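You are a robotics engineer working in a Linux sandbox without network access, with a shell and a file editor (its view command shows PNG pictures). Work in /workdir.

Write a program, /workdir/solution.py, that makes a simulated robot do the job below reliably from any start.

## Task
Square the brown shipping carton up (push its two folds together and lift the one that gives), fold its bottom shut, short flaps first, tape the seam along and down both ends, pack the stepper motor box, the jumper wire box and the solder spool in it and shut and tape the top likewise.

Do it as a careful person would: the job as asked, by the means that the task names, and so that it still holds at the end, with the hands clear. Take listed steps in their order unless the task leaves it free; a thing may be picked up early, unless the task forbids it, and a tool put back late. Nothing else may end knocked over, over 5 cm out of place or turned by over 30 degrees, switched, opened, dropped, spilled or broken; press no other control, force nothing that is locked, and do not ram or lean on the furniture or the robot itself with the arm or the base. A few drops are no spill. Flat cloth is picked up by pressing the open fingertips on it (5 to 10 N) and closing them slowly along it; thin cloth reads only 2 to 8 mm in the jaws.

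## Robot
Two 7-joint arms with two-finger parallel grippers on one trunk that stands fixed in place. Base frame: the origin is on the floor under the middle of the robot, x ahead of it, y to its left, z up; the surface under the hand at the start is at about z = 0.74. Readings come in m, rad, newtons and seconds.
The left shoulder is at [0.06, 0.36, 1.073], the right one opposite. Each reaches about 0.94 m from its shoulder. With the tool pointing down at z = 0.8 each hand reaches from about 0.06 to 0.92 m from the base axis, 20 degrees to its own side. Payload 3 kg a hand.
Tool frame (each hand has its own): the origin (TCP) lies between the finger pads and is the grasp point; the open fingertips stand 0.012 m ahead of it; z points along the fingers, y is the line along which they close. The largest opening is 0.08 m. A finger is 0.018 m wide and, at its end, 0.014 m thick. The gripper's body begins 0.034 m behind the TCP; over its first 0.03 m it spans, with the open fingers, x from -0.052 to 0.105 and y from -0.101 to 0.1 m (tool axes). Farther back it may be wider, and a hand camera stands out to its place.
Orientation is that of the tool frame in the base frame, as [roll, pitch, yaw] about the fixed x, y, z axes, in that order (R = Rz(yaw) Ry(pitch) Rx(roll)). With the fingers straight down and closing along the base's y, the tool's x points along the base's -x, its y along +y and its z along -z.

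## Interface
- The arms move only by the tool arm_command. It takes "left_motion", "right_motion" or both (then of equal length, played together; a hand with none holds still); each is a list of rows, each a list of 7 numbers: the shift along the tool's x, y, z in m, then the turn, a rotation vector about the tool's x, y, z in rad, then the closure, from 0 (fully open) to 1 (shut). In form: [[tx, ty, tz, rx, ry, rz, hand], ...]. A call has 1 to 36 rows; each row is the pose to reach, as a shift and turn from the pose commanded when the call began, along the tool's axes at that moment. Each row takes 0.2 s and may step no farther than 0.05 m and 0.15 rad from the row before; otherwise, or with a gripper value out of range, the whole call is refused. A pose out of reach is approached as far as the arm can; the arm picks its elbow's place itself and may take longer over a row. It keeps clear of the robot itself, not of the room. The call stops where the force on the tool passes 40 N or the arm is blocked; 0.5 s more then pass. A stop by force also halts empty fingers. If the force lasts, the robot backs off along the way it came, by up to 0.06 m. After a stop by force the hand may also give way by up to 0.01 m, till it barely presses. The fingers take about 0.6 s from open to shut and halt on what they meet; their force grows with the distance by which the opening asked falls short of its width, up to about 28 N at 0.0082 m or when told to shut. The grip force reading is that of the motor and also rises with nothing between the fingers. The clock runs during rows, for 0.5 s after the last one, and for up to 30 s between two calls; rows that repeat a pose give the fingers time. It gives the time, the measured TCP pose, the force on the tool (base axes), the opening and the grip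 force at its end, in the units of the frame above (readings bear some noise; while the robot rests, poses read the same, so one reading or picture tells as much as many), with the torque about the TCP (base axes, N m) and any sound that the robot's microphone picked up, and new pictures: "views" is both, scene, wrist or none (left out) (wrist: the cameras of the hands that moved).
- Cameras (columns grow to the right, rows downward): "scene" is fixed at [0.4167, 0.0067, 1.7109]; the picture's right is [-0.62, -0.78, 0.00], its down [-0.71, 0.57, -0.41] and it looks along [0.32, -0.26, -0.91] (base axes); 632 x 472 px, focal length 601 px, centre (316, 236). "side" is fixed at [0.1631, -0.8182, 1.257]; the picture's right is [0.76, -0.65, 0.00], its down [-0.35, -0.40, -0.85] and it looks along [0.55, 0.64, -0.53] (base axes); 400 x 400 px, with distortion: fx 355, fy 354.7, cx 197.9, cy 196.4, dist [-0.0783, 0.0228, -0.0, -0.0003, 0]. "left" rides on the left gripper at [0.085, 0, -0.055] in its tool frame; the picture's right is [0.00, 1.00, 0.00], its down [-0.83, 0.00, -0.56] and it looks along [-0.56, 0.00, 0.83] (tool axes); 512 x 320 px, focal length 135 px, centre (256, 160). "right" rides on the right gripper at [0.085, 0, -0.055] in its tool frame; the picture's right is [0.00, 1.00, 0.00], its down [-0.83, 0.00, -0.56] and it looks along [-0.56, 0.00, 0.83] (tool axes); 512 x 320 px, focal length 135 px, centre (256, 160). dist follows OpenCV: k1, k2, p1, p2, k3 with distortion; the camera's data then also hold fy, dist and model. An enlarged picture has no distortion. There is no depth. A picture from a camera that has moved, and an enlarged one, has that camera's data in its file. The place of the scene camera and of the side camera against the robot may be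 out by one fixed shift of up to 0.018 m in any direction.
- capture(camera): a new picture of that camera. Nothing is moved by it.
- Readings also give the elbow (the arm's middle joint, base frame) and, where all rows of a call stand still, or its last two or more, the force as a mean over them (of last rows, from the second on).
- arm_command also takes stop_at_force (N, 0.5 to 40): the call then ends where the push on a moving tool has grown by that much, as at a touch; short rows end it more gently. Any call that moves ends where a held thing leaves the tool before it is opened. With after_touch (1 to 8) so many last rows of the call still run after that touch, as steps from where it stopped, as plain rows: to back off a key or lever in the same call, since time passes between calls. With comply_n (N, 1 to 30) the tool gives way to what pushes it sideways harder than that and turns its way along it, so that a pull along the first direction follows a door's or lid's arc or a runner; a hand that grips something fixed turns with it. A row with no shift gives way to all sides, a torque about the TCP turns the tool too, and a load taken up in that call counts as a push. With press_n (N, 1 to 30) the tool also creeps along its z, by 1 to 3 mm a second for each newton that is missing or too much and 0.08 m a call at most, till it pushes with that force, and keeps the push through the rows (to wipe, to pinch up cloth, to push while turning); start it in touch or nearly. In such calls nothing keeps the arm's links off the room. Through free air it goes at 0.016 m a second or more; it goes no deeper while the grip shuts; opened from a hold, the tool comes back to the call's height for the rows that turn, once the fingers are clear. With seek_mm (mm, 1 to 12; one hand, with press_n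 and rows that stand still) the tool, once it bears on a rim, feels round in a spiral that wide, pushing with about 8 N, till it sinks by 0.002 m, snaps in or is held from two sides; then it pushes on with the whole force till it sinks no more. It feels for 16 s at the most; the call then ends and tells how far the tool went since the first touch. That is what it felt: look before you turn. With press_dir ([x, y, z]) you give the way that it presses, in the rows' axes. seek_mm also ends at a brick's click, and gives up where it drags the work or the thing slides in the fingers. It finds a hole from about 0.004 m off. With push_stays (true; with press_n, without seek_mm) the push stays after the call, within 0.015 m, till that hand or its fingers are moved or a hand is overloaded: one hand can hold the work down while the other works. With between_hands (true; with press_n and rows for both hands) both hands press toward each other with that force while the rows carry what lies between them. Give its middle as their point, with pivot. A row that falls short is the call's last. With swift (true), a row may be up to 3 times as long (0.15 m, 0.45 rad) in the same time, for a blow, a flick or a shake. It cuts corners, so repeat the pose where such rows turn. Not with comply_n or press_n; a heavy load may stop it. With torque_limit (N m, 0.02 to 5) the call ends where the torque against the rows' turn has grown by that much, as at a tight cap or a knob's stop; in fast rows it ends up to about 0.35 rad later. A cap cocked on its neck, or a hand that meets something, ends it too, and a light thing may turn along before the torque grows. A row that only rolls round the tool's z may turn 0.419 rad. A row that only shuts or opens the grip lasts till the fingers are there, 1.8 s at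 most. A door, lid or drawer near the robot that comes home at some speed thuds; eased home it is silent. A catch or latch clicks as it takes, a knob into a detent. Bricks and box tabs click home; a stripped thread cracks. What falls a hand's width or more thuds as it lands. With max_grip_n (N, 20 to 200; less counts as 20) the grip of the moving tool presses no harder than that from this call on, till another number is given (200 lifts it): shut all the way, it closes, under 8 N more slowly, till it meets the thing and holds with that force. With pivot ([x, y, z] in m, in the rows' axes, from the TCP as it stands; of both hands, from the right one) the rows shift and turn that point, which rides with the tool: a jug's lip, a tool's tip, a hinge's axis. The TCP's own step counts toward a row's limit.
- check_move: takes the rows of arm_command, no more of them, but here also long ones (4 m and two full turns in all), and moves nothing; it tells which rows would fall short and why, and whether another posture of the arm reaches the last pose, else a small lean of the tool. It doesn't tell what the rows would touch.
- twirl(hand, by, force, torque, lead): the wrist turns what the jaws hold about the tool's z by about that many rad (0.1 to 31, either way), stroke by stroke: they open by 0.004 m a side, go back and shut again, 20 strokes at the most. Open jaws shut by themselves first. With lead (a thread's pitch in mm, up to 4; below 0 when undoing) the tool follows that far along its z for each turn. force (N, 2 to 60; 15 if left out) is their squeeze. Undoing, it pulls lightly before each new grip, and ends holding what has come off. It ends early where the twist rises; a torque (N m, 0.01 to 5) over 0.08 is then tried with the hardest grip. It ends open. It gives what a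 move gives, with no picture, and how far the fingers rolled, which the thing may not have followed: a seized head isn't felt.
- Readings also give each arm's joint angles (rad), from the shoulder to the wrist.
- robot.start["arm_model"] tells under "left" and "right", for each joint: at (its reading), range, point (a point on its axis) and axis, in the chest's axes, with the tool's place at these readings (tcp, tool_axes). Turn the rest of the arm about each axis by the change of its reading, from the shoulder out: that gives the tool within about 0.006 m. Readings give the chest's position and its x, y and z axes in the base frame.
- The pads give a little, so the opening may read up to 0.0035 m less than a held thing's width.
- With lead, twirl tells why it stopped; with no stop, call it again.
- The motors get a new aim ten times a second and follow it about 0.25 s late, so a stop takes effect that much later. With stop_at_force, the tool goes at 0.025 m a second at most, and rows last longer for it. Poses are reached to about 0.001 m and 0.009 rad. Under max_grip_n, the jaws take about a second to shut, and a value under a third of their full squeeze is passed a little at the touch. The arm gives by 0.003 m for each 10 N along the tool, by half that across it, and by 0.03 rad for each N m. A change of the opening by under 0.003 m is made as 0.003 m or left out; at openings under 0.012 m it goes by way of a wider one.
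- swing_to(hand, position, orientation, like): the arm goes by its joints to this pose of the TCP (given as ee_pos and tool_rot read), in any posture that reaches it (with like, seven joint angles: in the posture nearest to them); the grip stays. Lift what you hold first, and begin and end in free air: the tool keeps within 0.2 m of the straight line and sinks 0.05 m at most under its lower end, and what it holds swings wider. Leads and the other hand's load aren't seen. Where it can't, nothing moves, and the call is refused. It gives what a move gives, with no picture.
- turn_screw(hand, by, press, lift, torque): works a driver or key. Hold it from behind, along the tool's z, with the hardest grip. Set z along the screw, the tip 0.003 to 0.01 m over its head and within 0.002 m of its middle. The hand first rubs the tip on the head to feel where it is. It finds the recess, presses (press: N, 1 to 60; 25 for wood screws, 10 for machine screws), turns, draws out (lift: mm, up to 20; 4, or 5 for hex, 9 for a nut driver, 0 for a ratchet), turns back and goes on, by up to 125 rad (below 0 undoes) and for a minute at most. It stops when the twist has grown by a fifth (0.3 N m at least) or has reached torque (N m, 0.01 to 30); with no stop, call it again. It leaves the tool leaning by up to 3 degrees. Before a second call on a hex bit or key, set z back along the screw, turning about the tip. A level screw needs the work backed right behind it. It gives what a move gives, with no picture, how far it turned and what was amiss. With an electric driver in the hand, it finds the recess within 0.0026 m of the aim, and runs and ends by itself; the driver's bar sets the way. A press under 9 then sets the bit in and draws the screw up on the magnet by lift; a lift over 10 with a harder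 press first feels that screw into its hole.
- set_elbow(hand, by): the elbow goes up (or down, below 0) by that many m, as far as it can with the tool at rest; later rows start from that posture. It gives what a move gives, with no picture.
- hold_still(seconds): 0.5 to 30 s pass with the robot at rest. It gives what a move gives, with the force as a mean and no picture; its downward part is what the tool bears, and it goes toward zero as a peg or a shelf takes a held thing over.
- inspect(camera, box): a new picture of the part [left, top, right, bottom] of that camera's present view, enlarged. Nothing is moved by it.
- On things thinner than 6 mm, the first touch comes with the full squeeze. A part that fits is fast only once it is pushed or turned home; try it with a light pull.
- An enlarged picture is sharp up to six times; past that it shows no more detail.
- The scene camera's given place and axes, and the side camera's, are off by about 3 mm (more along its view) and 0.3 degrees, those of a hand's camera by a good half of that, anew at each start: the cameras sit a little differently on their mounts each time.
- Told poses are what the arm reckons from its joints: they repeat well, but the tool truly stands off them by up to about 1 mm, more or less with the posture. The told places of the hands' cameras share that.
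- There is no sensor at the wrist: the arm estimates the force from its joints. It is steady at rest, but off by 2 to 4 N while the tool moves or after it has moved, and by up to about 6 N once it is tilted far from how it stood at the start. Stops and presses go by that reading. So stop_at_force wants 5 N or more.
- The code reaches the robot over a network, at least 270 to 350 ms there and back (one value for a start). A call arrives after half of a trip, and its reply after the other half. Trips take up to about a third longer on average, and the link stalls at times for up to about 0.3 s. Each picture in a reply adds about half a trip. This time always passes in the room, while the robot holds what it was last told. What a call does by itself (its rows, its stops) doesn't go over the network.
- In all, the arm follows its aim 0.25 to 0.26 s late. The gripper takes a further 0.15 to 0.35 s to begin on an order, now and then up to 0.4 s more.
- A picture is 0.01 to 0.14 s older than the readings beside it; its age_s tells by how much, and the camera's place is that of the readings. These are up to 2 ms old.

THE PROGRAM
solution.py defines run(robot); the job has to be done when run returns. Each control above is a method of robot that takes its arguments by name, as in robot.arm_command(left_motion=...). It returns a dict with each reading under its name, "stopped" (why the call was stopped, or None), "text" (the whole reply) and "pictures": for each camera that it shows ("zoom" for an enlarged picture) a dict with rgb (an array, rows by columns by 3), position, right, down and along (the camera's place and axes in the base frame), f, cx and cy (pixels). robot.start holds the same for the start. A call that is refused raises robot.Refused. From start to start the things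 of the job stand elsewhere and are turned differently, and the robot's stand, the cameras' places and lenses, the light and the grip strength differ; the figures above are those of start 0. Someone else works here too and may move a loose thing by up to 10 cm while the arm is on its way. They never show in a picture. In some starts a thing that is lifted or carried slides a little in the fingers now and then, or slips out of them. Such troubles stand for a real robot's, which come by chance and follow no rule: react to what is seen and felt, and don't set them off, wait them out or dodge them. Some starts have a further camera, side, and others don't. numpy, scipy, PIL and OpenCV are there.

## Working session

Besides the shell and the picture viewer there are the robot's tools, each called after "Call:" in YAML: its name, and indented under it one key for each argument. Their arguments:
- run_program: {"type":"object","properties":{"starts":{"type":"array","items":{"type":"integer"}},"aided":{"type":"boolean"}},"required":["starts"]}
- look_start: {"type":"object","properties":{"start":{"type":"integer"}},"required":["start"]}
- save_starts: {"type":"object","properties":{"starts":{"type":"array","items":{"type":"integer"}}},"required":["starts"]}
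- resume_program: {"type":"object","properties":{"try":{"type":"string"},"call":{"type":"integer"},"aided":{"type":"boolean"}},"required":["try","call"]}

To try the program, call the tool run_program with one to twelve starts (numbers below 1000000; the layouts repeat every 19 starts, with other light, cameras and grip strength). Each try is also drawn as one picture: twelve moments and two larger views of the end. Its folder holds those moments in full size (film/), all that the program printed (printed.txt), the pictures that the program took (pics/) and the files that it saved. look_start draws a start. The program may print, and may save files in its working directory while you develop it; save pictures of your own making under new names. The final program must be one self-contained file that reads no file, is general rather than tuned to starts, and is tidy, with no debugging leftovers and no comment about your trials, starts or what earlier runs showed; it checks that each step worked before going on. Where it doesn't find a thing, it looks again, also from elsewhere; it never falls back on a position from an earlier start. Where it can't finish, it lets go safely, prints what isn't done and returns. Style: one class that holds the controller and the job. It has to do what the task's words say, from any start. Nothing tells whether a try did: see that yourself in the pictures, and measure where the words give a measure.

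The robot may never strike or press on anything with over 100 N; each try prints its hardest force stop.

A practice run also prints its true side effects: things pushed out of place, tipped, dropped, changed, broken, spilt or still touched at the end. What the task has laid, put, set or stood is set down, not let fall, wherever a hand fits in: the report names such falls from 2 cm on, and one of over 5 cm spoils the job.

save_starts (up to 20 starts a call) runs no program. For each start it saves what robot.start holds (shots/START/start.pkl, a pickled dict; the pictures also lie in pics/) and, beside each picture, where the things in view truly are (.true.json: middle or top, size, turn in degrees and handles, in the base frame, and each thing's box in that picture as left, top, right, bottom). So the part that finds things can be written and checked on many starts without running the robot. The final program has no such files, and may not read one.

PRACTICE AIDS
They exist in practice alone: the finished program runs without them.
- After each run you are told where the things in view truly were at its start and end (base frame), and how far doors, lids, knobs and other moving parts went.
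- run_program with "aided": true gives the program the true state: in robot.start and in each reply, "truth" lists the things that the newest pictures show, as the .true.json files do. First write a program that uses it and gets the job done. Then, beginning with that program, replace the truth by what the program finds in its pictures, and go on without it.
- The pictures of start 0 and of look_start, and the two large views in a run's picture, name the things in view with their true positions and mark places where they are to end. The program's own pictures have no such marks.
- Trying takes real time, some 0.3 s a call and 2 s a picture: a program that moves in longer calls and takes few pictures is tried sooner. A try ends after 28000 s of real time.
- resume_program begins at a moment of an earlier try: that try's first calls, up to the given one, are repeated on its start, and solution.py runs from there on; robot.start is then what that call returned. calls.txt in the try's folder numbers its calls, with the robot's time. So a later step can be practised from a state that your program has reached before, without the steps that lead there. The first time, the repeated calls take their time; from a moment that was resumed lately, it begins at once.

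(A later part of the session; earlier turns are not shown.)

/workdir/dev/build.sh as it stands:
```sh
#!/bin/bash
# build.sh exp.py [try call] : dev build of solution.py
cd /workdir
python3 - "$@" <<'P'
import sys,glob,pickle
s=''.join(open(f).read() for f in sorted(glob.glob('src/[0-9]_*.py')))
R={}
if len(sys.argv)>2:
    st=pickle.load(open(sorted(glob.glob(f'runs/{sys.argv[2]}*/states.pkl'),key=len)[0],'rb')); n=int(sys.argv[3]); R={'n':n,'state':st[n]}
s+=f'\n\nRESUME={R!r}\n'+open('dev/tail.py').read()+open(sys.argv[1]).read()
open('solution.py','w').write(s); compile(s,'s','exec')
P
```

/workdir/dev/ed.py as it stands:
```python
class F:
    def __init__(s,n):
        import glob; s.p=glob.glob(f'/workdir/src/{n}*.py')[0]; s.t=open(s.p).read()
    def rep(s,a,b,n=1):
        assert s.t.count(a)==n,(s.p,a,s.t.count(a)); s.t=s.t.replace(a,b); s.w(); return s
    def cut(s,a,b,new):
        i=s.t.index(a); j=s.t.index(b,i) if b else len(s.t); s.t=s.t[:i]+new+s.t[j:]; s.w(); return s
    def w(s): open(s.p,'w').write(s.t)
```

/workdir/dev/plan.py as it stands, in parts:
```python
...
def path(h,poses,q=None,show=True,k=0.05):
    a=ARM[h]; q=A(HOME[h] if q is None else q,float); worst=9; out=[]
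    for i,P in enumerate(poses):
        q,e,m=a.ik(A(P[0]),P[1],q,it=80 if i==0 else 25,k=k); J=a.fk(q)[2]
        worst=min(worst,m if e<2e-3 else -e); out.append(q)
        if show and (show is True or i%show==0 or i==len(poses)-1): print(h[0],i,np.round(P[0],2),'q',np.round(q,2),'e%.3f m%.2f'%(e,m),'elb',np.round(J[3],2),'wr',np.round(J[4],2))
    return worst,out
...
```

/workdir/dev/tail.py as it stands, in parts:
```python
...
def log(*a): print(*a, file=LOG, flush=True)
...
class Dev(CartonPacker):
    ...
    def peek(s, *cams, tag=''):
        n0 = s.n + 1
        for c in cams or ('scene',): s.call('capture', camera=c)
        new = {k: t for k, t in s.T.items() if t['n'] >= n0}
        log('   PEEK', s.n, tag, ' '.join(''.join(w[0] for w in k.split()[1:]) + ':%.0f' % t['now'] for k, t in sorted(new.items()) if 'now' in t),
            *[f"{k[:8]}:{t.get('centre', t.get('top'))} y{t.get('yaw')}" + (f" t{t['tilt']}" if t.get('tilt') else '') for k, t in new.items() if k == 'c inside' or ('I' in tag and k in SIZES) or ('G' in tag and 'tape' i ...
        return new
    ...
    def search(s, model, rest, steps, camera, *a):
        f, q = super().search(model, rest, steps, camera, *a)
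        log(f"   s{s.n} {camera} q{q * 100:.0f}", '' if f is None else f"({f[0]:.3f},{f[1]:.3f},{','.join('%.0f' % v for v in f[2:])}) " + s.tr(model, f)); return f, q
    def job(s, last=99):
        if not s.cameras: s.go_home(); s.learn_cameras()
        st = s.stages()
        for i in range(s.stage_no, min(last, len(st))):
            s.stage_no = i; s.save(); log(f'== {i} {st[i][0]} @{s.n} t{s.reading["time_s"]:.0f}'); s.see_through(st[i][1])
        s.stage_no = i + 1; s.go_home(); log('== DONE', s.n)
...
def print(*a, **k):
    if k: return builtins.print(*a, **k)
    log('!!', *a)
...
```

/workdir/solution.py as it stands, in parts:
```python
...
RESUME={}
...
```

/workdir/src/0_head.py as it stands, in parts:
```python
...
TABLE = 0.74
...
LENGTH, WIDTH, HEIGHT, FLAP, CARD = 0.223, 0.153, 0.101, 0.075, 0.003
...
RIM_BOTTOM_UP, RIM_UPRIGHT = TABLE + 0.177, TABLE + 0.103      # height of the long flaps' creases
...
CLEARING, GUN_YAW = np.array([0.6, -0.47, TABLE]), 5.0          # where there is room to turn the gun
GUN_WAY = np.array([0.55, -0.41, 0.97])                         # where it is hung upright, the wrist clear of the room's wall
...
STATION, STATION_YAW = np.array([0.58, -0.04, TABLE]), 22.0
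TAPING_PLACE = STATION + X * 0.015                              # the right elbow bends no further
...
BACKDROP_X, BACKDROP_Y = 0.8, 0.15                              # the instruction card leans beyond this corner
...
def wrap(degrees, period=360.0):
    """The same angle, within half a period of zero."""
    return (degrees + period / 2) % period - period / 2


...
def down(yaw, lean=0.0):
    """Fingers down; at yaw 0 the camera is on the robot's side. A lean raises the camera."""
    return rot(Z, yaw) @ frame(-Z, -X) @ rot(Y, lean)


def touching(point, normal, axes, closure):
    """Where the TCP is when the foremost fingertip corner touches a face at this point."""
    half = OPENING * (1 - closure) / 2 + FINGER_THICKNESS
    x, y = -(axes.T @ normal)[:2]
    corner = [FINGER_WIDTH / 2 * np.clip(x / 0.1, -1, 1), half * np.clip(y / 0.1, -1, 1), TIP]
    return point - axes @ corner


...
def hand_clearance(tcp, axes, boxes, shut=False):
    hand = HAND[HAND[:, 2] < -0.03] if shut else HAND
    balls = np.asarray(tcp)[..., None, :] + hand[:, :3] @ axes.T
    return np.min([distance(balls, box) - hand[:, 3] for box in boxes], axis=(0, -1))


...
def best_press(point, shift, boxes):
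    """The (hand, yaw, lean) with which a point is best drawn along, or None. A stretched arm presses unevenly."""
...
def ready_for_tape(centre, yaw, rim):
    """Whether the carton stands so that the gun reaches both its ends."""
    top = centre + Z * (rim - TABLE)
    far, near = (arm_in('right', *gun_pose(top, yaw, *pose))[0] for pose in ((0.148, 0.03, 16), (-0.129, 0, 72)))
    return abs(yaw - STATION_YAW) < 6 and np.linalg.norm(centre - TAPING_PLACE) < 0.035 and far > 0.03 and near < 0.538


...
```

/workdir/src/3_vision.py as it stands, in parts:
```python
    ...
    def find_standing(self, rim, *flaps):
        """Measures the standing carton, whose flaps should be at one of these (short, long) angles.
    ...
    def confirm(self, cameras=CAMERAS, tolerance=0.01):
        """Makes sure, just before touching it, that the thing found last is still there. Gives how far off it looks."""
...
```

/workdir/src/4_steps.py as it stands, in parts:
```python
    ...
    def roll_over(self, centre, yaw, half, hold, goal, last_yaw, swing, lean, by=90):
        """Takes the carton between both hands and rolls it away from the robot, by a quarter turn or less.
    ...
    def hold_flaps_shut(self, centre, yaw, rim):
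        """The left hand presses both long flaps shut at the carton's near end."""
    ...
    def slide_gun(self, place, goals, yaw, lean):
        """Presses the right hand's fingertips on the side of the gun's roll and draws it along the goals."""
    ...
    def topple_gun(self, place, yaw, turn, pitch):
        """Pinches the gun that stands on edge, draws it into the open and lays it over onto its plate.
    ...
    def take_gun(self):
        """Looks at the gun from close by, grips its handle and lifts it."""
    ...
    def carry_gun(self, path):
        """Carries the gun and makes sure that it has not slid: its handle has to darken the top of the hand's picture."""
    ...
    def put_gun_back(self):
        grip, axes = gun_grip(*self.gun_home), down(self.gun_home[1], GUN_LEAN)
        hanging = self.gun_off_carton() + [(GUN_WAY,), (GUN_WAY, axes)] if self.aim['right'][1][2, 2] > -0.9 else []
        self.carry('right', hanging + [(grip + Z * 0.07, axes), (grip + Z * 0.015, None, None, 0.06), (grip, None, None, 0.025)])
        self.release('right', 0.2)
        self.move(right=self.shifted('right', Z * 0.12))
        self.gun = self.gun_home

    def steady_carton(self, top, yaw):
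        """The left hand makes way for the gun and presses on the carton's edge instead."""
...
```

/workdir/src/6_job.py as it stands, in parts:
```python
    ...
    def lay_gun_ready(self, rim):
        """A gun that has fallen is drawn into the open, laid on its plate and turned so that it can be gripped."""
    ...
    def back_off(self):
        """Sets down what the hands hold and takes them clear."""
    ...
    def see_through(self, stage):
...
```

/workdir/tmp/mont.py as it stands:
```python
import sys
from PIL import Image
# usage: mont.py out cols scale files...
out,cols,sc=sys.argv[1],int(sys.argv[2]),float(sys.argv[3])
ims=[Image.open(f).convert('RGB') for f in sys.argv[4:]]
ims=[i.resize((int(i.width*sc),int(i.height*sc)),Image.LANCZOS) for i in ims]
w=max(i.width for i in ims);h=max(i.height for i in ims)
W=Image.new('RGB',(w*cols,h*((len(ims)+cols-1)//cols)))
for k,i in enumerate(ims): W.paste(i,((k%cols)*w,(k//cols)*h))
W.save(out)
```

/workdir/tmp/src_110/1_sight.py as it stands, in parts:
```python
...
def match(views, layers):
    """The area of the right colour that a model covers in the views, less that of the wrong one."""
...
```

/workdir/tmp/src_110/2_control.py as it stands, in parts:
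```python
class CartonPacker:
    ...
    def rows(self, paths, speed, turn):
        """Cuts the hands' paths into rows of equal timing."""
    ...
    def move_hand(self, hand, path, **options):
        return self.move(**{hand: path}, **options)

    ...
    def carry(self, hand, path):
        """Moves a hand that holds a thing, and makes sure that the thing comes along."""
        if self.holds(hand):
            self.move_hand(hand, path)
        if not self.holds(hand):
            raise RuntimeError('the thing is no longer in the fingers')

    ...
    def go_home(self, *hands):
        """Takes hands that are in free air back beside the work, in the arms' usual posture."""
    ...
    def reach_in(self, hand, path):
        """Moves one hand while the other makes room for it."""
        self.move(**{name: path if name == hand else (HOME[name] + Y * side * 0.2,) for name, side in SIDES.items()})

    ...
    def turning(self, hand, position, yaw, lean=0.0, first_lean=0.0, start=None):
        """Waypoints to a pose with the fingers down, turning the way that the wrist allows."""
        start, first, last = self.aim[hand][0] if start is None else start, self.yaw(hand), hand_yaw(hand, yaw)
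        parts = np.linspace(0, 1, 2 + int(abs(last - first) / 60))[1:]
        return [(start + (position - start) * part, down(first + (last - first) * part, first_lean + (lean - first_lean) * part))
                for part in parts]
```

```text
truly, at the start (base frame, m): brown shipping carton middle [0.681, -0.16, 0.742], turned -80.0 degrees; stepper motor box middle [0.925, 0.18, 0.764], turned 6.0 degrees; brown shipping carton inside top [0.637, -0.168, 0.818], turned -80.0 degrees; jumper wire box middle [0.548, 0.119, 0.755], turned -176.0 degrees; solder spool middle [0.813, 0.147, 0.755], turned 143.0 degrees; brown shipping carton front bottom flap middle [0.594, -0.176, 0.742], turned to 0.0 degrees (shut 90.0, open 0.0); brown shipping carton left bottom flap middle [0.591, -0.141, 0.748], turned to 0.0 degrees (shut 90.0, open 0.0); brown shipping carton back bottom flap middle [0.62, -0.324, 0.751], turned to 0.0 degrees (shut 90.0, open 0.0); brown shipping carton left wall middle [0.675, -0.126, 0.748], turned to 2.0 degrees (shut 90.0, open 0.0); brown shipping carton back wall middle [0.708, -0.308, 0.751], turned to 178.0 degrees (shut 90.0, open 0.0); brown shipping carton left top flap middle [0.758, -0.111, 0.748], turned to 0.0 degrees (shut 90.0, open 0.0); brown shipping carton front top flap middle [0.769, -0.145, 0.742], turned to 0.0 degrees (shut 90.0, open 0.0); brown shipping carton back top flap middle [0.795, -0.292, 0.751], turned to 0.0 degrees (shut 90.0, open 0.0); purple resistor block middle [0.712, 0.468, 0.765], turned -90.0 degrees; leaflet middle [0.972, -0.175, 0.873], turned -75.0 degrees
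truly, at the end (base frame, m): brown shipping carton middle [0.548, 0.028, 0.792], turned 22.0 degrees; stepper motor box middle [0.591, -0.066, 0.797], turned 112.0 degrees; brown shipping carton inside top [0.578, -0.043, 0.748], turned 22.0 degrees; jumper wire box middle [0.578, -0.034, 0.758], turned -158.0 degrees; solder spool middle [0.569, -0.011, 0.788], turned 110.0 degrees; brown shipping carton left top flap middle [0.512, -0.068, 0.837], turned to 93.7 degrees (shut 90.0, open 0.0); brown shipping carton front top flap middle [0.563, -0.007, 0.843], turned to 90.4 degrees (shut 90.0, open 0.0); brown shipping carton back top flap middle [0.598, -0.076, 0.843], turned to 90.4 degrees (shut 90.0, open 0.0); brown shipping carton left wall middle [0.477, -0.084, 0.792], turned to 87.4 degrees (shut 90.0, open 0.0); brown shipping carton back wall middle [0.613, -0.111, 0.792], turned to 92.6 degrees (shut 90.0, open 0.0); brown shipping carton right top flap middle [0.649, -0.015, 0.835], turned to 95.8 degrees (shut 90.0, open 0.0); brown shipping carton left bottom flap middle [0.512, -0.068, 0.745], turned to 89.7 degrees (shut 90.0, open 0.0); brown shipping carton front bottom flap middle [0.563, -0.007, 0.742], turned to 90.0 degrees (shut 90.0, open 0.0); brown shipping carton right wall middle [0.684, 0.001, 0.792], turned to 87.4 degrees (shut 90.0, open 0.0); brown shipping carton back bottom flap middle [0.598, -0.076, 0.742], turned to 90.0 degrees (shut 90.0, open 0.0)
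truly, parts that move: brown shipping carton front bottom flap turns from 90 (shut) to 0 (open) degrees: 0 at the start, 0 to 90.4 on the way, 90 at the end; brown shipping carton left bottom flap turns from 90 (shut) to 0 (open) degrees: 0 at the start, 0 to 154.7 on the way, 89.7 at the end; brown shipping carton back bottom flap turns from 90 (shut) to 0 (open) degrees: 0 at the start, 0 to 90.5 on the way, 90 at the end; brown shipping carton left wall turns from 90 (shut) to 0 (open) degrees: 2 at the start, 2 to 132.2 on the way, 87.4 at the end; brown shipping carton back wall turns from 90 (shut) to 0 (open) degrees: 178 at the start, 47.8 to 178 on the way, 92.6 at the end; brown shipping carton left top flap turns from 90 (shut) to 0 (open) degrees: 0 at the start, 0 to 157.5 on the way, 93.7 at the end; brown shipping carton front top flap turns from 90 (shut) to 0 (open) degrees: 0 at the start, -110.1 to 90.4 on the way, 90.4 at the end; brown shipping carton back top flap turns from 90 (shut) to 0 (open) degrees: 0 at the start, -109.6 to 90.5 on the way, 90.4 at the end

start 18: the program ran to its end; ended at 1186 s after 650 calls; force stops 1, the hardest at 40 N; side effects: none; picture: runs/114_start18/film.png
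truly, at the start (base frame, m): brown shipping carton middle [0.525, -0.254, 0.742], turned -110.0 degrees; stepper motor box middle [0.562, 0.021, 0.764], turned 120.0 degrees; brown shipping carton inside top [0.483, -0.238, 0.818], turned -110.0 degrees; jumper wire box middle [0.696, -0.115, 0.755], turned -89.0 degrees; solder spool middle [0.684, 0.006, 0.755], turned 174.0 degrees; brown shipping carton back wall middle [0.474, -0.394, 0.751], turned to 178.0 degrees (shut 90.0, open 0.0); brown shipping carton back bottom flap middle [0.39, -0.364, 0.751], turned to 0.0 degrees (shut 90.0, open 0.0); brown shipping carton front bottom flap middle [0.442, -0.223, 0.742], turned to 0.0 degrees (shut 90.0, open 0.0); brown shipping carton left wall middle [0.537, -0.221, 0.748], turned to 2.0 degrees (shut 90.0, open 0.0); brown shipping carton right bottom flap middle [0.382, -0.398, 0.744], turned to -0.0 degrees (shut 90.0, open 0.0); brown shipping carton back top flap middle [0.557, -0.425, 0.751], turned to 0.0 degrees (shut 90.0, open 0.0); brown shipping carton left bottom flap middle [0.458, -0.192, 0.748], turned to 0.0 degrees (shut 90.0, open 0.0); brown shipping carton front top flap middle [0.609, -0.284, 0.742], turned to 0.0 degrees (shut 90.0, open 0.0); brown shipping carton left top flap middle [0.617, -0.25, 0.748], turned to 0.0 degrees (shut 90.0, open 0.0); blue resistor block middle [0.682, 0.368, 0.765], turned -90.0 degrees; purple resistor block middle [0.612, 0.368, 0.765], turned -90.0 degrees
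truly, at the end (base frame, m): brown shipping carton middle [0.552, 0.033, 0.792], turned 22.0 degrees; stepper motor box middle [0.594, -0.062, 0.797], turned 112.0 degrees; brown shipping carton inside top [0.58, -0.038, 0.748], turned 22.0 degrees; jumper wire box middle [0.581, -0.03, 0.758], turned 22.0 degrees; solder spool middle [0.571, -0.006, 0.788], turned -113.0 degrees; brown shipping carton front top flap middle [0.566, -0.002, 0.843], turned to 90.4 degrees (shut 90.0, open 0.0); brown shipping carton left top flap middle [0.514, -0.063, 0.836], turned to 94.1 degrees (shut 90.0, open 0.0); purple resistor block middle [0.612, 0.368, 0.765], turned -90.0 degrees; brown shipping carton back top flap middle [0.601, -0.072, 0.843], turned to 90.4 degrees (shut 90.0, open 0.0); brown shipping carton left wall middle [0.479, -0.078, 0.792], turned to 87.4 degrees (shut 90.0, open 0.0); transistor block middle [0.612, 0.42, 0.766], turned -90.0 degrees; brown shipping carton back wall middle [0.615, -0.107, 0.792], turned to 92.6 degrees (shut 90.0, open 0.0); blue resistor block middle [0.682, 0.368, 0.765], turned -90.0 degrees; brown shipping carton right top flap middle [0.653, -0.011, 0.835], turned to 95.5 degrees (shut 90.0, open 0.0); block holder middle [0.647, 0.42, 0.748], turned -90.0 degrees; capacitor block middle [0.682, 0.42, 0.766], turned -90.0 degrees
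truly, parts that move: brown shipping carton back wall turns from 90 (shut) to 0 (open) degrees: 178 at the start, 49.9 to 178 on the way, 92.6 at the end; brown shipping carton back bottom flap turns from 90 (shut) to 0 (open) degrees: 0 at the start, 0 to 90.4 on the way, 90 at the end; brown shipping carton front bottom flap turns from 90 (shut) to 0 (open) degrees: 0 at the start, 0 to 90.4 on the way, 90 at the end; brown shipping carton left wall turns from 90 (shut) to 0 (open) degrees: 2 at the start, 2 to 130.1 on the way, 87.4 at the end; brown shipping carton right bottom flap turns from 90 (shut) to 0 (open) degrees: -0 at the start, -0 to 158.2 on the way, 91.2 at the end; brown shipping carton back top flap turns from 90 (shut) to 0 (open) degrees: 0 at the start, -109.5 to 90.5 on the way, 90.4 at the end; brown shipping carton left bottom flap turns from 90 (shut) to 0 (open) degrees: 0 at the start, 0 to 158.6 on the way, 91.3 at the end; brown shipping carton front top flap turns from 90 (shut) to 0 (open) degrees: 0 at the start, -110.1 to 90.4 on the way, 90.4 at the end
```

```bash
cd /workdir; cat > dev/gs.sh <<'E'
#!/bin/bash
cd /workdir; for d in runs/$1_start*; do [ -d $d ] || continue; echo "$d $(grep -a '== DONE' $d/log.txt)"; grep -aE '^!!|PEEK.* G |^== (5|13)' $d/log.txt | sed -E 's/Starting over, since //; s/a move was cut short \((stopped in )?//; s/; the commanded.*//; s/: the held thing left the tool//; s/ *PEEK ([0-9]+) G.*red tape:/ @\1 /; s/ *PEEK ([0-9]+) G.*/ @\1 unseen/; s/^== ([0-9]+).*/==\1/; s/INJECTED //' | cut -c1-90 | uniq -c | sed -E 's/^ +1 //; s/^ +//' | tr '\n' ' '; echo; done
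E
chmod +x dev/gs.sh; dev/gs.sh 114
```

```text
runs/114_start0 == DONE 628
==5 @268 [0.499, -0.448, 0.767] y100.0 t175 !! carry_gun row 19). 2 !! row 5 (left hand) ==13 !! row 5 (right hand) !! row 8 (right hand) 
runs/114_start11 
==5 ==13 @430 [0.651, -0.271, 0.767] y-52.0 t176 !! carry_gun row 16). !! the thing has been moved. !! row 4 (right hand): the force on the tool passed its limit at 47 N (the readings are fr !! row 4 (right hand): the force on the tool passed its limit at 53 N (the readings are fr !! row 4 (right hand): the force on the tool passed its limit at 40 N (the readings are fr 
runs/114_start13 
!! the thing is no longer in the fingers. ==5 @248 [0.577, -0.3, 0.789] y-61.0 t90 !! carry_gun row 15). @311 [0.379, -0.129, 0.975] y25.0 t97 !! run_tape row 8). !! the thing has been moved. @439 unseen !! put_gun_back row 23). ==13 @667 [0.818, 0.089, 0.769] y-117.0 !! carry_gun row 4). 12 !! a pose is out of reach). 
runs/114_start16 == DONE 706
==5 @254 [0.691, -0.512, 0.769] y-8.0 !! carry_gun row 14). !! row 4 (right hand) @313 [0.471, -0.089, 1.062] y19.0 t90 !! run_tape row 18). @377 unseen !! put_gun_back row 21). !! row 7 (left hand) ==13 @626 [0.555, -0.488, 0.767] y64.0 t176 !! carry_gun row 6). 
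runs/114_start18 == DONE 650
==5 @239 [0.655, -0.156, 0.767] y20.0 t176 !! carry_gun row 17). @316 [0.375, -0.124, 0.93] y21.0 t97 !! run_tape row 1). !! row 18 (right hand): the force on the tool passed its limit at 40 N (the readings are f ==13 @541 unseen !! carry_gun row 8). @604 [0.361, -0.129, 0.873] y23.0 t95 !! run_tape row 2). @635 [0.613, -0.699, 0.769] y24.0 !! put_gun_back row 11). !! the thing has been moved. 
runs/114_start3 
!! the solder spool has been moved. ==5 @274 [0.538, -0.363, 0.789] y-160.0 t90 !! carry_gun row 26). @338 [0.367, -0.116, 0.948] y23.0 t98 !! run_tape row 1). !! row 20 (right hand): the force on the tool passed its limit at 40 N (the readings are f @434 [0.301, -0.159, 0.827] y158.0 t90 !! put_gun_back row 4). ==13 @680 [0.544, -0.426, 0.871] y-120.0 t80 !! carry_gun row 21). @735 [0.741, 0.035, 0.901] y29.0 t90 !! run_tape row 8). 
runs/114_start5 
==5 @241 [0.888, -0.106, 0.768] y149.0 t177 !! carry_gun row 10). 
runs/114_start6 
==5 @234 [0.377, -0.131, 0.955] y24.0 t98 !! run_tape row 3). !! row 8 (right hand): the force on the tool passed its limit at 47 N (the readings are fr !! row 8 (right hand): the force on the tool passed its limit at 48 N (the readings are fr !! row 8 (right hand): the force on the tool passed its limit at 46 N (the readings are fr 
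runs/114_start7 
==5 @197 [0.486, -0.386, 0.789] y-147.0 t90 !! carry_gun row 21). !! the solder spool has been moved. ==13 @478 unseen !! carry_gun row 7). 12 !! a pose is out of reach). 
runs/114_start9 == DONE 600
==5 @237 [0.556, -0.47, 0.769] y-14.0 !! carry_gun row 3). @270 [0.52, -0.068, 1.066] y18.0 t90 !! run_tape row 14). !! row 5 (right hand): the force on the tool passed its limit at 51 N (the readings are fr @360 unseen !! put_gun_back row 16). ==13 
```

```bash
cd /workdir; python3 tmp/mont.py tmp/m.png 3 0.75 $(for s in 3 5 6 7 11 13; do ls runs/114_start$s/film/*.png | tail -1; done)
```

```text
(no output)
```

View /workdir/tmp/m.png

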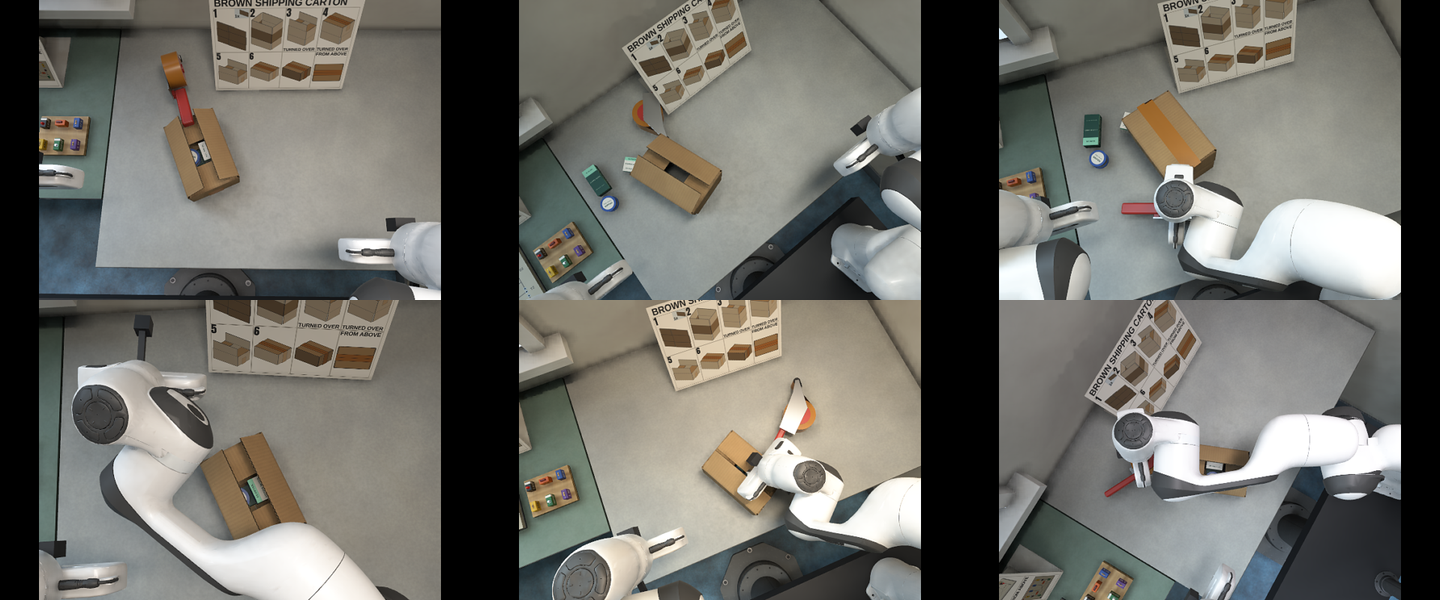

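```bash
cd /workdir; python3 - <<'E'
import glob,re
for f in sorted(glob.glob('runs/*/log.txt')):
    if int(f[5:8])<76: continue
    L=open(f,errors='ignore').read().split('\n'); seq=[]
    for i,l in enumerate(L):
        m=re.match(r'#(\d+) t(\d+) (\w+)',l)
        if not m: continue
        if m[3]=='seize': seq=[]; t0=int(m[2])
        seq.append(m[3])
        if 'left the tool' in l and 'INJ' not in l and m[3] in('carry_gun','run_tape','roll','put_gun_back','take_gun'):
            nxt=[x for x in L[i:i+40] if 'tape gun' in x and re.search(r'q[6-9]',x)]
            print(f[5:-8],m[3],seq.count(m[3]),re.search(r'row \d+',l)[0],'t+',int(m[2])-t0, re.search(r'\(.*?\)',nxt[0])[0] if nxt else '?')
E
ls -d runs/*/log.txt | awk -F/ '{print substr($2,1,3)}' | awk '$1>=76' | wc -l
```

```text
079_start30 take_gun 1 row 5 t+ 3 (0.736,-0.504,6,0,0,0)
079_start30 run_tape 2 row 6 t+ 9 (0.568,-0.321,239,0,0,0)
080_start52 put_gun_back 2 row 5 t+ 56 (0.699,-0.685,31,90,6,0)
080_start52 run_tape 1 row 9 t+ 5 (0.630,-0.321,50,0,0,0)
080_start52 run_tape 2 row 8 t+ 10 (0.707,-0.180,253,270,23,0)
081_start45 take_gun 1 row 5 t+ 2 (0.821,-0.502,22,0,0,0)
081_start51 put_gun_back 1 row 13 t+ 50 (0.633,-0.413,166,180,0,0)
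081_start51 put_gun_back 1 row 3 t+ 4 ?
081_start55 put_gun_back 1 row 36 t+ 54 (0.629,-0.519,63,180,0,0)
081_start55 run_tape 1 row 6 t+ 4 (0.613,-0.475,54,180,0,0)
081_start55 run_tape 2 row 10 t+ 10 (0.823,-0.164,200,270,-25,0)
081_start55 put_gun_back 1 row 33 t+ 54 (0.622,-0.470,30,0,0,0)
084_start32 carry_gun 1 row 27 t+ 10 (0.737,-0.163,241,270,23,0)
084_start32 carry_gun 1 row 25 t+ 8 (0.788,-0.069,234,0,0,0)
084_start32 take_gun 1 row 5 t+ 2 (0.598,-0.435,5,0,0,0)
084_start42 take_gun 1 row 5 t+ 3 (0.700,-0.694,30,0,0,0)
084_start42 take_gun 1 row 5 t+ 2 (0.696,-0.663,20,0,0,0)
084_start42 carry_gun 1 row 7 t+ 5 (0.609,-0.548,72,180,0,0)
084_start42 put_gun_back 1 row 33 t+ 55 (0.623,-0.469,18,180,0,0)
084_start49 take_gun 1 row 5 t+ 2 (0.766,-0.530,12,0,0,0)
084_start54 carry_gun 1 row 17 t+ 6 (0.667,-0.270,345,180,0,0)
089_start33 carry_gun 1 row 29 t+ 9 (0.828,-0.133,246,270,23,0)
089_start34 carry_gun 1 row 6 t+ 4 (0.562,-0.445,-10,0,0,0)
098_start77 put_gun_back 1 row 14 t+ 53 (0.802,-0.249,270,180,0,0)
098_start92 put_gun_back 1 row 17 t+ 33 (0.524,-0.401,217,180,0,0)
104_start113 take_gun 1 row 5 t+ 3 (0.615,-0.686,46,0,0,0)
104_start113 put_gun_back 1 row 12 t+ 52 (0.795,-0.204,265,180,0,0)
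104_start113 put_gun_back 1 row 10 t+ 5 (0.627,-0.696,58,0,0,0)
104_start113 carry_gun 1 row 10 t+ 5 (0.497,-0.391,116,180,0,0)
104_start92 take_gun 1 row 5 t+ 3 (0.853,-0.585,-8,0,0,0)
104_start99 carry_gun 1 row 10 t+ 5 (0.645,-0.355,39,0,0,0)
105_start99 take_gun 1 row 5 t+ 2 (0.694,-0.640,19,0,0,0)
105_start99 put_gun_back 1 row 29 t+ 53 (0.712,-0.240,338,180,0,0)
114_start0 carry_gun 1 row 9 t+ 5 (0.496,-0.413,100,180,0,0)
114_start0 take_gun 1 row 5 t+ 2 (0.711,-0.640,33,0,0,0)
114_start0 put_gun_back 2 row 8 t+ 57 (0.725,-0.656,35,0,0,0)
114_start16 carry_gun 1 row 5 t+ 4 (0.726,-0.517,-10,0,0,0)
114_start16 carry_gun 1 row 4 t+ 4 (0.677,-0.476,-3,0,0,0)
106
```

```bash
cd /workdir; python3 - <<'E'
import sys; sys.path.insert(0,'dev')
from ed import F
h=F('0')
h.rep("""'right': [(0.45, -0.33, 1.08), (0.5, -0.56, 1.05), (0.33, -0.42, 1.12)]}""","""'right': [(0.45, -0.33, 1.08), (0.5, -0.56, 1.05), (0.33, -0.42, 1.12), (0.7, -0.12, 1.08)]}""")
h.rep("np.minimum.reduce([slack - 0.008, forearm - 0.057, winding,","np.minimum.reduce([slack - 0.008, 0.5 - slack, forearm - 0.057, winding,")
s=F('4')
s.cut('    def slide_gun','    def steer_gun','''    def slide_gun(self, place, height, boxes):
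        """Presses a hand's fingertips on the gun's roll and draws it a stretch towards the clearing, past the carton first."""
        goal = CLEARING if place[1] < -0.28 else np.minimum(place, BACKDROP_X - 0.03) - Y * 0.16
        pose = best_press(place + Z * height, goal - place, boxes)
        if not pose:
            raise RuntimeError('the tape gun is out of reach')
        hand, yaw, lean = pose
        press, back = place + touching(Z * height, Z, down(yaw, lean), 0.55), down(yaw, lean) @ Z * -0.08
        self.reach_in(hand, self.turning(hand, press + back + Z * 0.13, yaw, lean) + [(press + back, None, 0.55)])
        press = press + self.confirm([hand], 0.02)
        self.move_hand(hand, [(press + back / 5, None, None, 0.08), (press, None, None, 0.015),
                              (press + goal - place, None, None, 0.08), (press + goal - place + Z * 0.2,)])
        self.gun = goal, self.gun[1]

''')
j=F('6')
j.cut("        if turn % 180:\n","        elif abs(yaw - GUN_YAW) > 70 and not turn:",'''        carton = [(centre, turned, (LENGTH + 0.01, WIDTH + 0.01, rim - TABLE + 0.045))]
        room = hand_clearance(place + Z * 0.108, down(30 + wrap(yaw - 30, 180)), carton)
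        askew = (turn or abs(yaw - GUN_YAW) > 40) and np.linalg.norm(place - CLEARING) > 0.05
        if turn % 180 and (room > 0 or pitch < -35) and place[1] < 0:
            self.topple_gun(place, yaw, turn, pitch)
        elif place[1] > -0.34 or askew:
            self.slide_gun(place, 0.105 + 0.005 * (turn == 90) if turn % 180 else 0.052, carton)
''')
E
cat > dev/gd2.py <<'E'
CAP = 2000
def main(b):
    rng = np.random.default_rng(int(abs(b.reading['left_ee_pos'][0]) * 1e4 + abs(b.reading['right_ee_pos'][1]) * 1e7) + SEED + b.n)
    b.arm = None; real = Dev.call
    def call(s, control, **k):
        if control == 'arm_command' and 'right_motion' in k and 'right' in s.loaded and s.arm:
            if s.arm[0] in [f.name for f in traceback.extract_stack()]:
                (phase, part), s.arm, rows = s.arm, None, k['right_motion']
                n = max(1, min(33, int(len(rows) * part))); rows = rows[:n] + [rows[n - 1][:6] + [0.55]] * 3
                o = real(s, control, **dict(k, right_motion=rows)); s.closure['right'] = 0.55
                o = dict(o, stopped=f'INJECTED {phase[:3]} {n}: the held thing left the tool')
                real(s, 'hold_still', seconds=2.5); s.peek('scene', tag='G'); return o
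        return real(s, control, **k)
    Dev.call = call
    def drop(rim, kind):
        def stage():
            if not b.lay_gun_ready(rim): return False
            if b.dropped: return True
            b.go_home(); centre, yaw, *_ = b.find_standing(rim, (88, 40), (88, 88))
            if not ready_for_tape(centre, yaw, rim):
                middle = Z * (rim - TABLE - HEIGHT / 2)
                b.roll_over(centre + middle, yaw, 0.078, X * -0.03, TAPING_PLACE + middle, STATION_YAW, middle[2] + 0.012, 15, by=0)
                b.carton = TAPING_PLACE, STATION_YAW; return False
            gun = partial(gun_pose, centre + Z * (rim - TABLE), yaw)
            b.hold_flaps_shut(centre, yaw, rim)
            if kind == 'put': b.steady_carton(centre + Z * (rim - TABLE + CARD / 2), yaw)
            b.take_gun()
            if kind == 'carry': b.arm = 'carry_gun', rng.uniform(.3, 1.05); b.dropped = True
            b.carry_gun([(GUN_WAY,), (GUN_WAY, gun(0, 0, 0)[1]), gun(0.05, 0.03, 0, aside=-0.2)])
            b.carry('right', [gun(-0.05, 0.04, 22, aside=-0.2), gun(-0.14, 0.04, 22, aside=-0.05), gun(-0.14, 0.03, 22), gun(-0.135, -0.038, 22) + (None, .06), gun(-0.122, -0.038, 22) + (None, .03)])
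            b.arm = 'put_gun_back', rng.uniform(.03, .65); b.dropped = True; b.put_gun_back()
        b.dropped = False; log('== 5 drop', b.n); b.see_through(stage)
    if not RESUME: b.job(5)
    elif b.stage_no in (5, 13) and RESUME['n']:
        b.back_off(); b.see_through(partial(b.lay_gun_ready, RIM_BOTTOM_UP if b.stage_no == 5 else RIM_UPRIGHT)); log('== RECOVERED')
        if ONLY: return
    for st, rim in ((5, RIM_BOTTOM_UP), (13, RIM_UPRIGHT)):
        if b.stage_no > st: continue
        if b.stage_no < st: b.job(st)
        for _ in range(N): drop(rim, 'carry')
        b.job(st + 1); b.stage_no = st
        for _ in range(N): drop(rim, 'put')
        b.stage_no = st + 1
SEED = 2; N = 3; ONLY = True
E
dev/build.sh dev/gd2.py 114_start6 236; grep -an "INJECTED\|PEEK" runs/114_start6/log.txt runs/114_start11/log.txt runs/114_start13/log.txt runs/114_start7/log.txt | cut -c1-70; sed -n '/^#23[2-9]/p' runs/114_start6/log.txt | cut -c1-100
```

```text
runs/114_start6/log.txt:180:   PEEK 234 G bbf:90 btf:1 bw:93 fbf:90 ft
runs/114_start6/log.txt:181:!! Starting over, since a move was cut sho
runs/114_start6/log.txt:223:   PEEK 267 IG bbf:90 btf:-1 bw:93 fbf:90 
runs/114_start11/log.txt:331:   PEEK 430 G bbf:90 btf:90 bw:92 fbf:90 
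runs/114_start11/log.txt:333:!! Starting over, since a move was cut sh
runs/114_start11/log.txt:382:   PEEK 470 IG bbf:90 btf:89 bw:92 fbf:90
runs/114_start13/log.txt:187:   PEEK 248 G bbf:90 btf:4 bw:93 fbf:90 f
runs/114_start13/log.txt:189:!! Starting over, since a move was cut sh
runs/114_start13/log.txt:243:   PEEK 311 G bbf:90 btf:3 bw:93 fbf:90 f
runs/114_start13/log.txt:244:!! Starting over, since a move was cut sh
runs/114_start13/log.txt:358:   PEEK 439 G bbf:90 btf:2 bw:92 fbf:90 f
runs/114_start13/log.txt:359:!! Starting over, since a move was cut sh
runs/114_start13/log.txt:542:   PEEK 667 G bbf:90 btf:90 bw:92 fbf:90 
runs/114_start13/log.txt:544:!! Starting over, since a move was cut sh
runs/114_start13/log.txt:634:   PEEK 748 IG bbf:90 btf:46 bw:92 fbf:90
runs/114_start7/log.txt:145:   PEEK 197 G bbf:90 btf:1 bw:93 fbf:90 lb
runs/114_start7/log.txt:147:!! Starting over, since a move was cut sho
runs/114_start7/log.txt:372:   PEEK 478 G bbf:90 btf:90 bw:92 fbf:90 f
runs/114_start7/log.txt:374:!! Starting over, since a move was cut sho
runs/114_start7/log.txt:464:   PEEK 559 IG bbf:90 btf:46 bw:92 fbf:90 
#232 t380 roll |r e[3,1,-13] F[0,-4,0] gap40.0 LIM q[-0.17,-0.21,0.22,2.92,1.52,1.56,-0.91] heard: r
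#235 t386 back_off |l e[-1,1,-7] F[-2,-1,-4] |r e[-1,-1,1] F[2,-3,-1] LIM q[-0.14,-0.59,0.17,2.95,1.
#236 t387 go_home |l e[-1,0,-6] F[-1,-1,-3] |r e[-1,-1,1] F[1,-2,1]
#237 t390 go_home |l e[0,0,0] F[0,0,-2]
#238 t393 go_home |r e[1,0,0] F[0,-2,-2]
```

```bash
cd /workdir; cat > dev/s.sh <<'E'
#!/bin/bash
# short log of the newest try
cd /workdir; d=$(ls -d runs/[0-9]* | sort | tail -1); echo $d; grep -avE '^#.*(go_home|release|seize|locate)|gunsit' $d/log.txt | sed -E 's/\|[lr] e\[-?[01],-?[01],-?[01]\]//g; s/ tape gun//; s/Starting over, since //' | cut -c1-${2:-130} | head -${1:-45}
E
chmod +x dev/s.sh; dev/build.sh dev/gd2.py 114_start6 238
```

```text
(no output)
```

Call:
resume_program:
  try: "114_start6"
  call: 238
  aided: true

```text
start 6: the program ran to its end; ended at 584 s after 109 calls; force stops 0; side effects: none; picture: runs/115_start6/film.png
truly, at the start (base frame, m): brown shipping carton middle [0.522, -0.162, 0.742], turned -131.0 degrees; stepper motor box middle [0.53, 0.087, 0.764], turned 152.0 degrees; brown shipping carton inside top [0.489, -0.133, 0.818], turned -131.0 degrees; jumper wire box middle [0.748, -0.119, 0.755], turned 67.0 degrees; solder spool middle [0.74, 0.112, 0.755], turned -98.0 degrees; brown shipping carton back top flap middle [0.49, -0.334, 0.751], turned to 0.0 degrees (shut 90.0, open 0.0); brown shipping carton back wall middle [0.423, -0.275, 0.751], turned to 178.0 degrees (shut 90.0, open 0.0); brown shipping carton front top flap middle [0.589, -0.221, 0.742], turned to 0.0 degrees (shut 90.0, open 0.0); brown shipping carton left top flap middle [0.609, -0.192, 0.748], turned to 0.0 degrees (shut 90.0, open 0.0); brown shipping carton back bottom flap middle [0.356, -0.216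, 0.751], turned to 0.0 degrees (shut 90.0, open 0.0); brown shipping carton left wall middle [0.545, -0.136, 0.748], turned to 2.0 degrees (shut 90.0, open 0.0); brown shipping carton right bottom flap middle [0.336, -0.245, 0.744], turned to -0.0 degrees (shut 90.0, open 0.0); red tape gun middle [0.642, -0.498, 0.769], turned 10.0 degrees; purple resistor block middle [0.612, 0.418, 0.765], turned -90.0 degrees; brown shipping carton front bottom flap middle [0.455, -0.104, 0.742], turned to 0.0 degrees (shut 90.0, open 0.0); blue resistor block middle [0.682, 0.418, 0.765], turned -90.0 degrees
truly, at the end (base frame, m): brown shipping carton middle [0.611, 0.05, 0.866], turned -160.0 degrees; stepper motor box middle [0.76, 0.082, 0.764], turned 149.0 degrees; brown shipping carton inside top [0.638, -0.022, 0.911], turned -160.0 degrees; jumper wire box middle [0.78, 0.209, 0.755], turned 75.0 degrees; solder spool middle [0.68, 0.21, 0.755], turned 37.0 degrees; brown shipping carton right wall middle [0.53, -0.062, 0.866], turned to 87.4 degrees (shut 90.0, open 0.0); red tape gun middle [0.456, 0.035, 0.789], turned -110.0 degrees; brown shipping carton right bottom flap middle [0.566, -0.05, 0.909], turned to 96.7 degrees (shut 90.0, open 0.0); brown shipping carton right top flap middle [0.53, -0.062, 0.782], turned to -0.1 degrees (shut 90.0, open 0.0); brown shipping carton front bottom flap middle [0.625, 0.014, 0.917], turned to 90.4 degrees (shut 90.0, open 0.0); brown shipping carton back bottom flap middle [0.645, -0.061, 0.917], turned to 90.4 degrees (shut 90.0, open 0.0); brown shipping carton front top flap middle [0.612, 0.049, 0.778], turned to 1.3 degrees (shut 90.0, open 0.0); brown shipping carton back wall middle [0.658, -0.097, 0.866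], turned to 92.6 degrees (shut 90.0, open 0.0); brown shipping carton left bottom flap middle [0.704, 0.003, 0.911], turned to 93.9 degrees (shut 90.0, open 0.0); brown shipping carton back top flap middle [0.658, -0.096, 0.778], turned to 0.6 degrees (shut 90.0, open 0.0); brown shipping carton left wall middle [0.74, 0.015, 0.866], turned to 87.4 degrees (shut 90.0, open 0.0)
truly, parts that move: brown shipping carton back top flap turns from 90 (shut) to 0 (open) degrees: 0 at the start, 0 to 1.1 on the way, 0.6 at the end; brown shipping carton back wall turns from 90 (shut) to 0 (open) degrees: 178 at the start, 47.9 to 178 on the way, 92.6 at the end; brown shipping carton front top flap turns from 90 (shut) to 0 (open) degrees: 0 at the start, 0 to 1.5 on the way, 1.3 at the end; brown shipping carton left top flap turns from 90 (shut) to 0 (open) degrees: 0 at the start, 0 to 1.3 on the way, 1.3 at the end; brown shipping carton back bottom flap turns from 90 (shut) to 0 (open) degrees: 0 at the start, 0 to 90.5 on the way, 90.4 at the end; brown shipping carton left wall turns from 90 (shut) to 0 (open) degrees: 2 at the start, 2 to 132.1 on the way, 87.4 at the end; brown shipping carton right bottom flap turns from 90 (shut) to 0 (open) degrees: -0 at the start, -0 to 162.8 on the way, 96.7 at the end; brown shipping carton front bottom flap turns from 90 (shut) to 0 (open) degrees: 0 at the start, 0 to 90.5 on the way, 90.4 at the end
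```

```bash
cd /workdir; dev/s.sh; dev/build.sh dev/gd2.py 114_start13 671
```

```text
runs/115_start6
#239 t395 back_off  F[0,0,-1]  F[0,-2,-2]
   m241 meas sr q0 (1.026,-0.772,-45,270,0,0) d457 err(581,-776,65.2) tilt90 dz17
   s243 scene q85 (0.444,-0.000,250,270,23,0) err(-1,-3,0.3) tilt90 dz17
   s244 right q74 (0.447,0.003,250,270,23,0) err(2,0,-0.4) tilt90 dz17
   m246 meas sr q82 (0.445,0.001,250,270,23,0) d1 err(-0,-3,0.2) tilt90 dz17
#247 t405 reach_in  F[-2,2,-1]  F[-1,0,-1]
   m248 conf l q36 (0.448,-0.000,250,270,22,0) d4 err(3,-3,0.2) tilt90 dz17
!! the thing has been moved.
#249 t408 back_off  F[0,0,-3]  F[0,0,-2]
   m254 meas sr q81 (0.444,0.001,-110,270,23,0) d1 err(-0,-3,0.2) tilt90 dz17
#255 t419 reach_in  F[0,1,0]  F[0,-1,-2]
   m256 conf l q36 (0.449,-0.000,-110,270,22,0) d4 err(4,-3,0.3) tilt90 dz17
!! the thing has been moved.
#257 t422 back_off  F[-1,1,-2]  F[-1,0,-1]
   m262 meas sr q82 (0.445,0.000,-110,270,23,0) d2 err(-0,-3,0.2) tilt90 dz17
#263 t433 reach_in  F[1,1,1]  F[0,1,-1]
   m264 conf l q37 (0.447,-0.001,-110,270,22,0) d3 err(3,-4,0.2) tilt90 dz17
!! the thing has been moved.
#265 t437 back_off  F[0,2,-1]  F[0,0,-2]
   m270 meas sr q82 (0.445,0.001,-110,270,23,0) d0 err(-0,-2,0.2) tilt90 dz17
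#271 t448 reach_in  F[-2,2,2]  F[1,-1,-2]
   m272 conf l q37 (0.448,-0.000,-110,270,22,0) d4 err(3,-3,0.1) tilt90 dz17
!! the thing has been moved.
#273 t451 back_off  F[-1,0,-1]  F[1,-1,-1]
   m278 meas sr q82 (0.445,0.001,-110,270,23,0) d1 err(-0,-3,0.2) tilt90 dz17
#279 t464 reach_in  F[0,1,1]  F[0,0,-1]
   m280 conf l q36 (0.448,-0.000,-110,270,22,0) d4 err(4,-3,0.2) tilt90 dz17
!! the thing has been moved.
#281 t468 back_off  F[-1,0,0]  F[0,0,-1]
   m286 meas sr q82 (0.445,0.001,-110,270,23,0) d0 err(0,-2,0.2) tilt90 dz17
#287 t480 reach_in  F[-2,-2,0]  F[0,-1,-1]
   m288 conf l q36 (0.448,-0.000,-110,270,22,0) d4 err(4,-3,0.2) tilt90 dz17
!! the thing has been moved.
#289 t483 back_off  F[-1,0,-1]  F[-1,0,0]
   m294 meas sr q81 (0.445,0.000,-110,270,23,0) d1 err(-0,-3,0.2) tilt90 dz17
#295 t494 reach_in  F[-2,0,2]  F[1,0,0]
   m296 conf l q36 (0.448,-0.001,-110,270,22,0) d4 err(3,-4,0.2) tilt90 dz17
!! the thing has been moved.
#297 t498 back_off  F[0,2,1]  F[1,-1,0]
   m302 meas sr q81 (0.444,0.000,-110,270,23,0) d1 err(-0,-3,0.2) tilt90 dz17
#303 t508 reach_in  F[0,0,1]  F[0,0,0]
   m304 conf l q36 (0.448,-0.001,-110,270,22,0) d4 err(3,-4,0.2) tilt90 dz17
!! the thing has been moved.
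#305 t512 back_off  F[0,0,1]  F[0,-1,0]
   m310 meas sr q81 (0.445,0.001,-110,270,23,0) d1 err(-0,-3,0.2) tilt90 dz17
```

Call:
resume_program:
  try: "114_start13"
  call: 671
  aided: true

```text
start 13: the program ran to its end; ended at 1367 s after 51 calls; force stops 0; side effects: none; picture: runs/116_start13/film.png
truly, at the start (base frame, m): stepper motor box middle [0.535, 0.171, 0.764], turned -141.0 degrees; brown shipping carton inside top [0.508, -0.042, 0.818], turned -147.0 degrees; jumper wire box middle [0.862, 0.075, 0.755], turned 3.0 degrees; solder spool middle [0.669, 0.208, 0.755], turned 8.0 degrees; brown shipping carton left top flap middle [0.607, -0.132, 0.748], turned to 0.0 degrees (shut 90.0, open 0.0); brown shipping carton front top flap middle [0.58, -0.154, 0.742], turned to 0.0 degrees (shut 90.0, open 0.0); brown shipping carton back top flap middle [0.453, -0.235, 0.751], turned to 0.0 degrees (shut 90.0, open 0.0); brown shipping carton left wall middle [0.561, -0.061, 0.748], turned to 2.0 degrees (shut 90.0, open 0.0); brown shipping carton left bottom flap middle [0.516, 0.011, 0.748], turned to 0.0 degrees (shut 90.0, open 0.0); brown shipping carton back wall middle [0.405, -0.16, 0.751], turned to 178.0 degrees (shut 90.0, open 0.0); brown shipping carton front bottom flap middle [0.484, -0.005, 0.742], turned to 0.0 degrees (shut 90.0, open 0.0); brown shipping carton back bottom flap middle [0.358, -0.085, 0.751], turned to 0.0 degrees (shut 90.0, open 0.0); brown shipping carton right bottom flap middle [0.33, -0.107, 0.744], turned to -0.0 degrees (shut 90.0, open 0.0); purple resistor block middle [0.662, 0.468, 0.765], turned -90.0 degrees; leaflet middle [0.952, -0.238, 0.873], turned -87.0 degrees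; blue resistor block middle [0.732, 0.468, 0.765], turned -90.0 degrees
truly, at the end (base frame, m): brown shipping carton middle [0.543, 0.025, 0.792], turned 17.0 degrees; stepper motor box middle [0.579, -0.071, 0.799], turned -162.0 degrees; brown shipping carton inside top [0.566, -0.049, 0.748], turned 17.0 degrees; jumper wire box middle [0.57, -0.041, 0.759], turned 18.0 degrees; solder spool middle [0.561, -0.015, 0.789], turned -55.0 degrees; brown shipping carton front top flap middle [0.551, -0.002, 0.87], turned to 45.7 degrees (shut 90.0, open 0.0); brown shipping carton back top flap middle [0.587, -0.094, 0.87], turned to 45.9 degrees (shut 90.0, open 0.0); brown shipping carton left top flap middle [0.498, -0.068, 0.837], turned to 93.5 degrees (shut 90.0, open 0.0); red tape gun middle [0.569, -0.479, 0.769], turned 5.0 degrees; brown shipping carton left wall middle [0.462, -0.081, 0.792], turned to 87.6 degrees (shut 90.0, open 0.0); brown shipping carton back wall middle [0.595, -0.12, 0.792], turned to 92.4 degrees (shut 90.0, open 0.0); brown shipping carton right top flap middle [0.64, -0.027, 0.835], turned to 96.1 degrees (shut 90.0, open 0.0); brown shipping carton left bottom flap middle [0.498, -0.068, 0.746], turned to 89.9 degrees (shut 90.0, open 0.0); purple resistor block middle [0.662, 0.468, 0.765], turned -90.0 degrees; brown shipping carton back bottom flap middle [0.583, -0.084, 0.742], turned to 90.1 degrees (shut 90.0, open 0.0); brown shipping carton front bottom flap middle [0.555, -0.012, 0.742], turned to 90.1 degrees (shut 90.0, open 0.0)
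truly, parts that move: brown shipping carton left top flap turns from 90 (shut) to 0 (open) degrees: 0 at the start, 0 to 157.1 on the way, 93.5 at the end; brown shipping carton front top flap turns from 90 (shut) to 0 (open) degrees: 0 at the start, -110.3 to 90.4 on the way, 45.7 at the end; brown shipping carton back top flap turns from 90 (shut) to 0 (open) degrees: 0 at the start, -109.7 to 90.5 on the way, 45.9 at the end; brown shipping carton left wall turns from 90 (shut) to 0 (open) degrees: 2 at the start, 2 to 130.9 on the way, 87.6 at the end; brown shipping carton left bottom flap turns from 90 (shut) to 0 (open) degrees: 0 at the start, 0 to 156 on the way, 89.9 at the end; brown shipping carton back wall turns from 90 (shut) to 0 (open) degrees: 178 at the start, 49.1 to 178 on the way, 92.4 at the end; brown shipping carton front bottom flap turns from 90 (shut) to 0 (open) degrees: 0 at the start, 0 to 90.5 on the way, 90.1 at the end; brown shipping carton back bottom flap turns from 90 (shut) to 0 (open) degrees: 0 at the start, 0 to 90.5 on the way, 90.1 at the end
```

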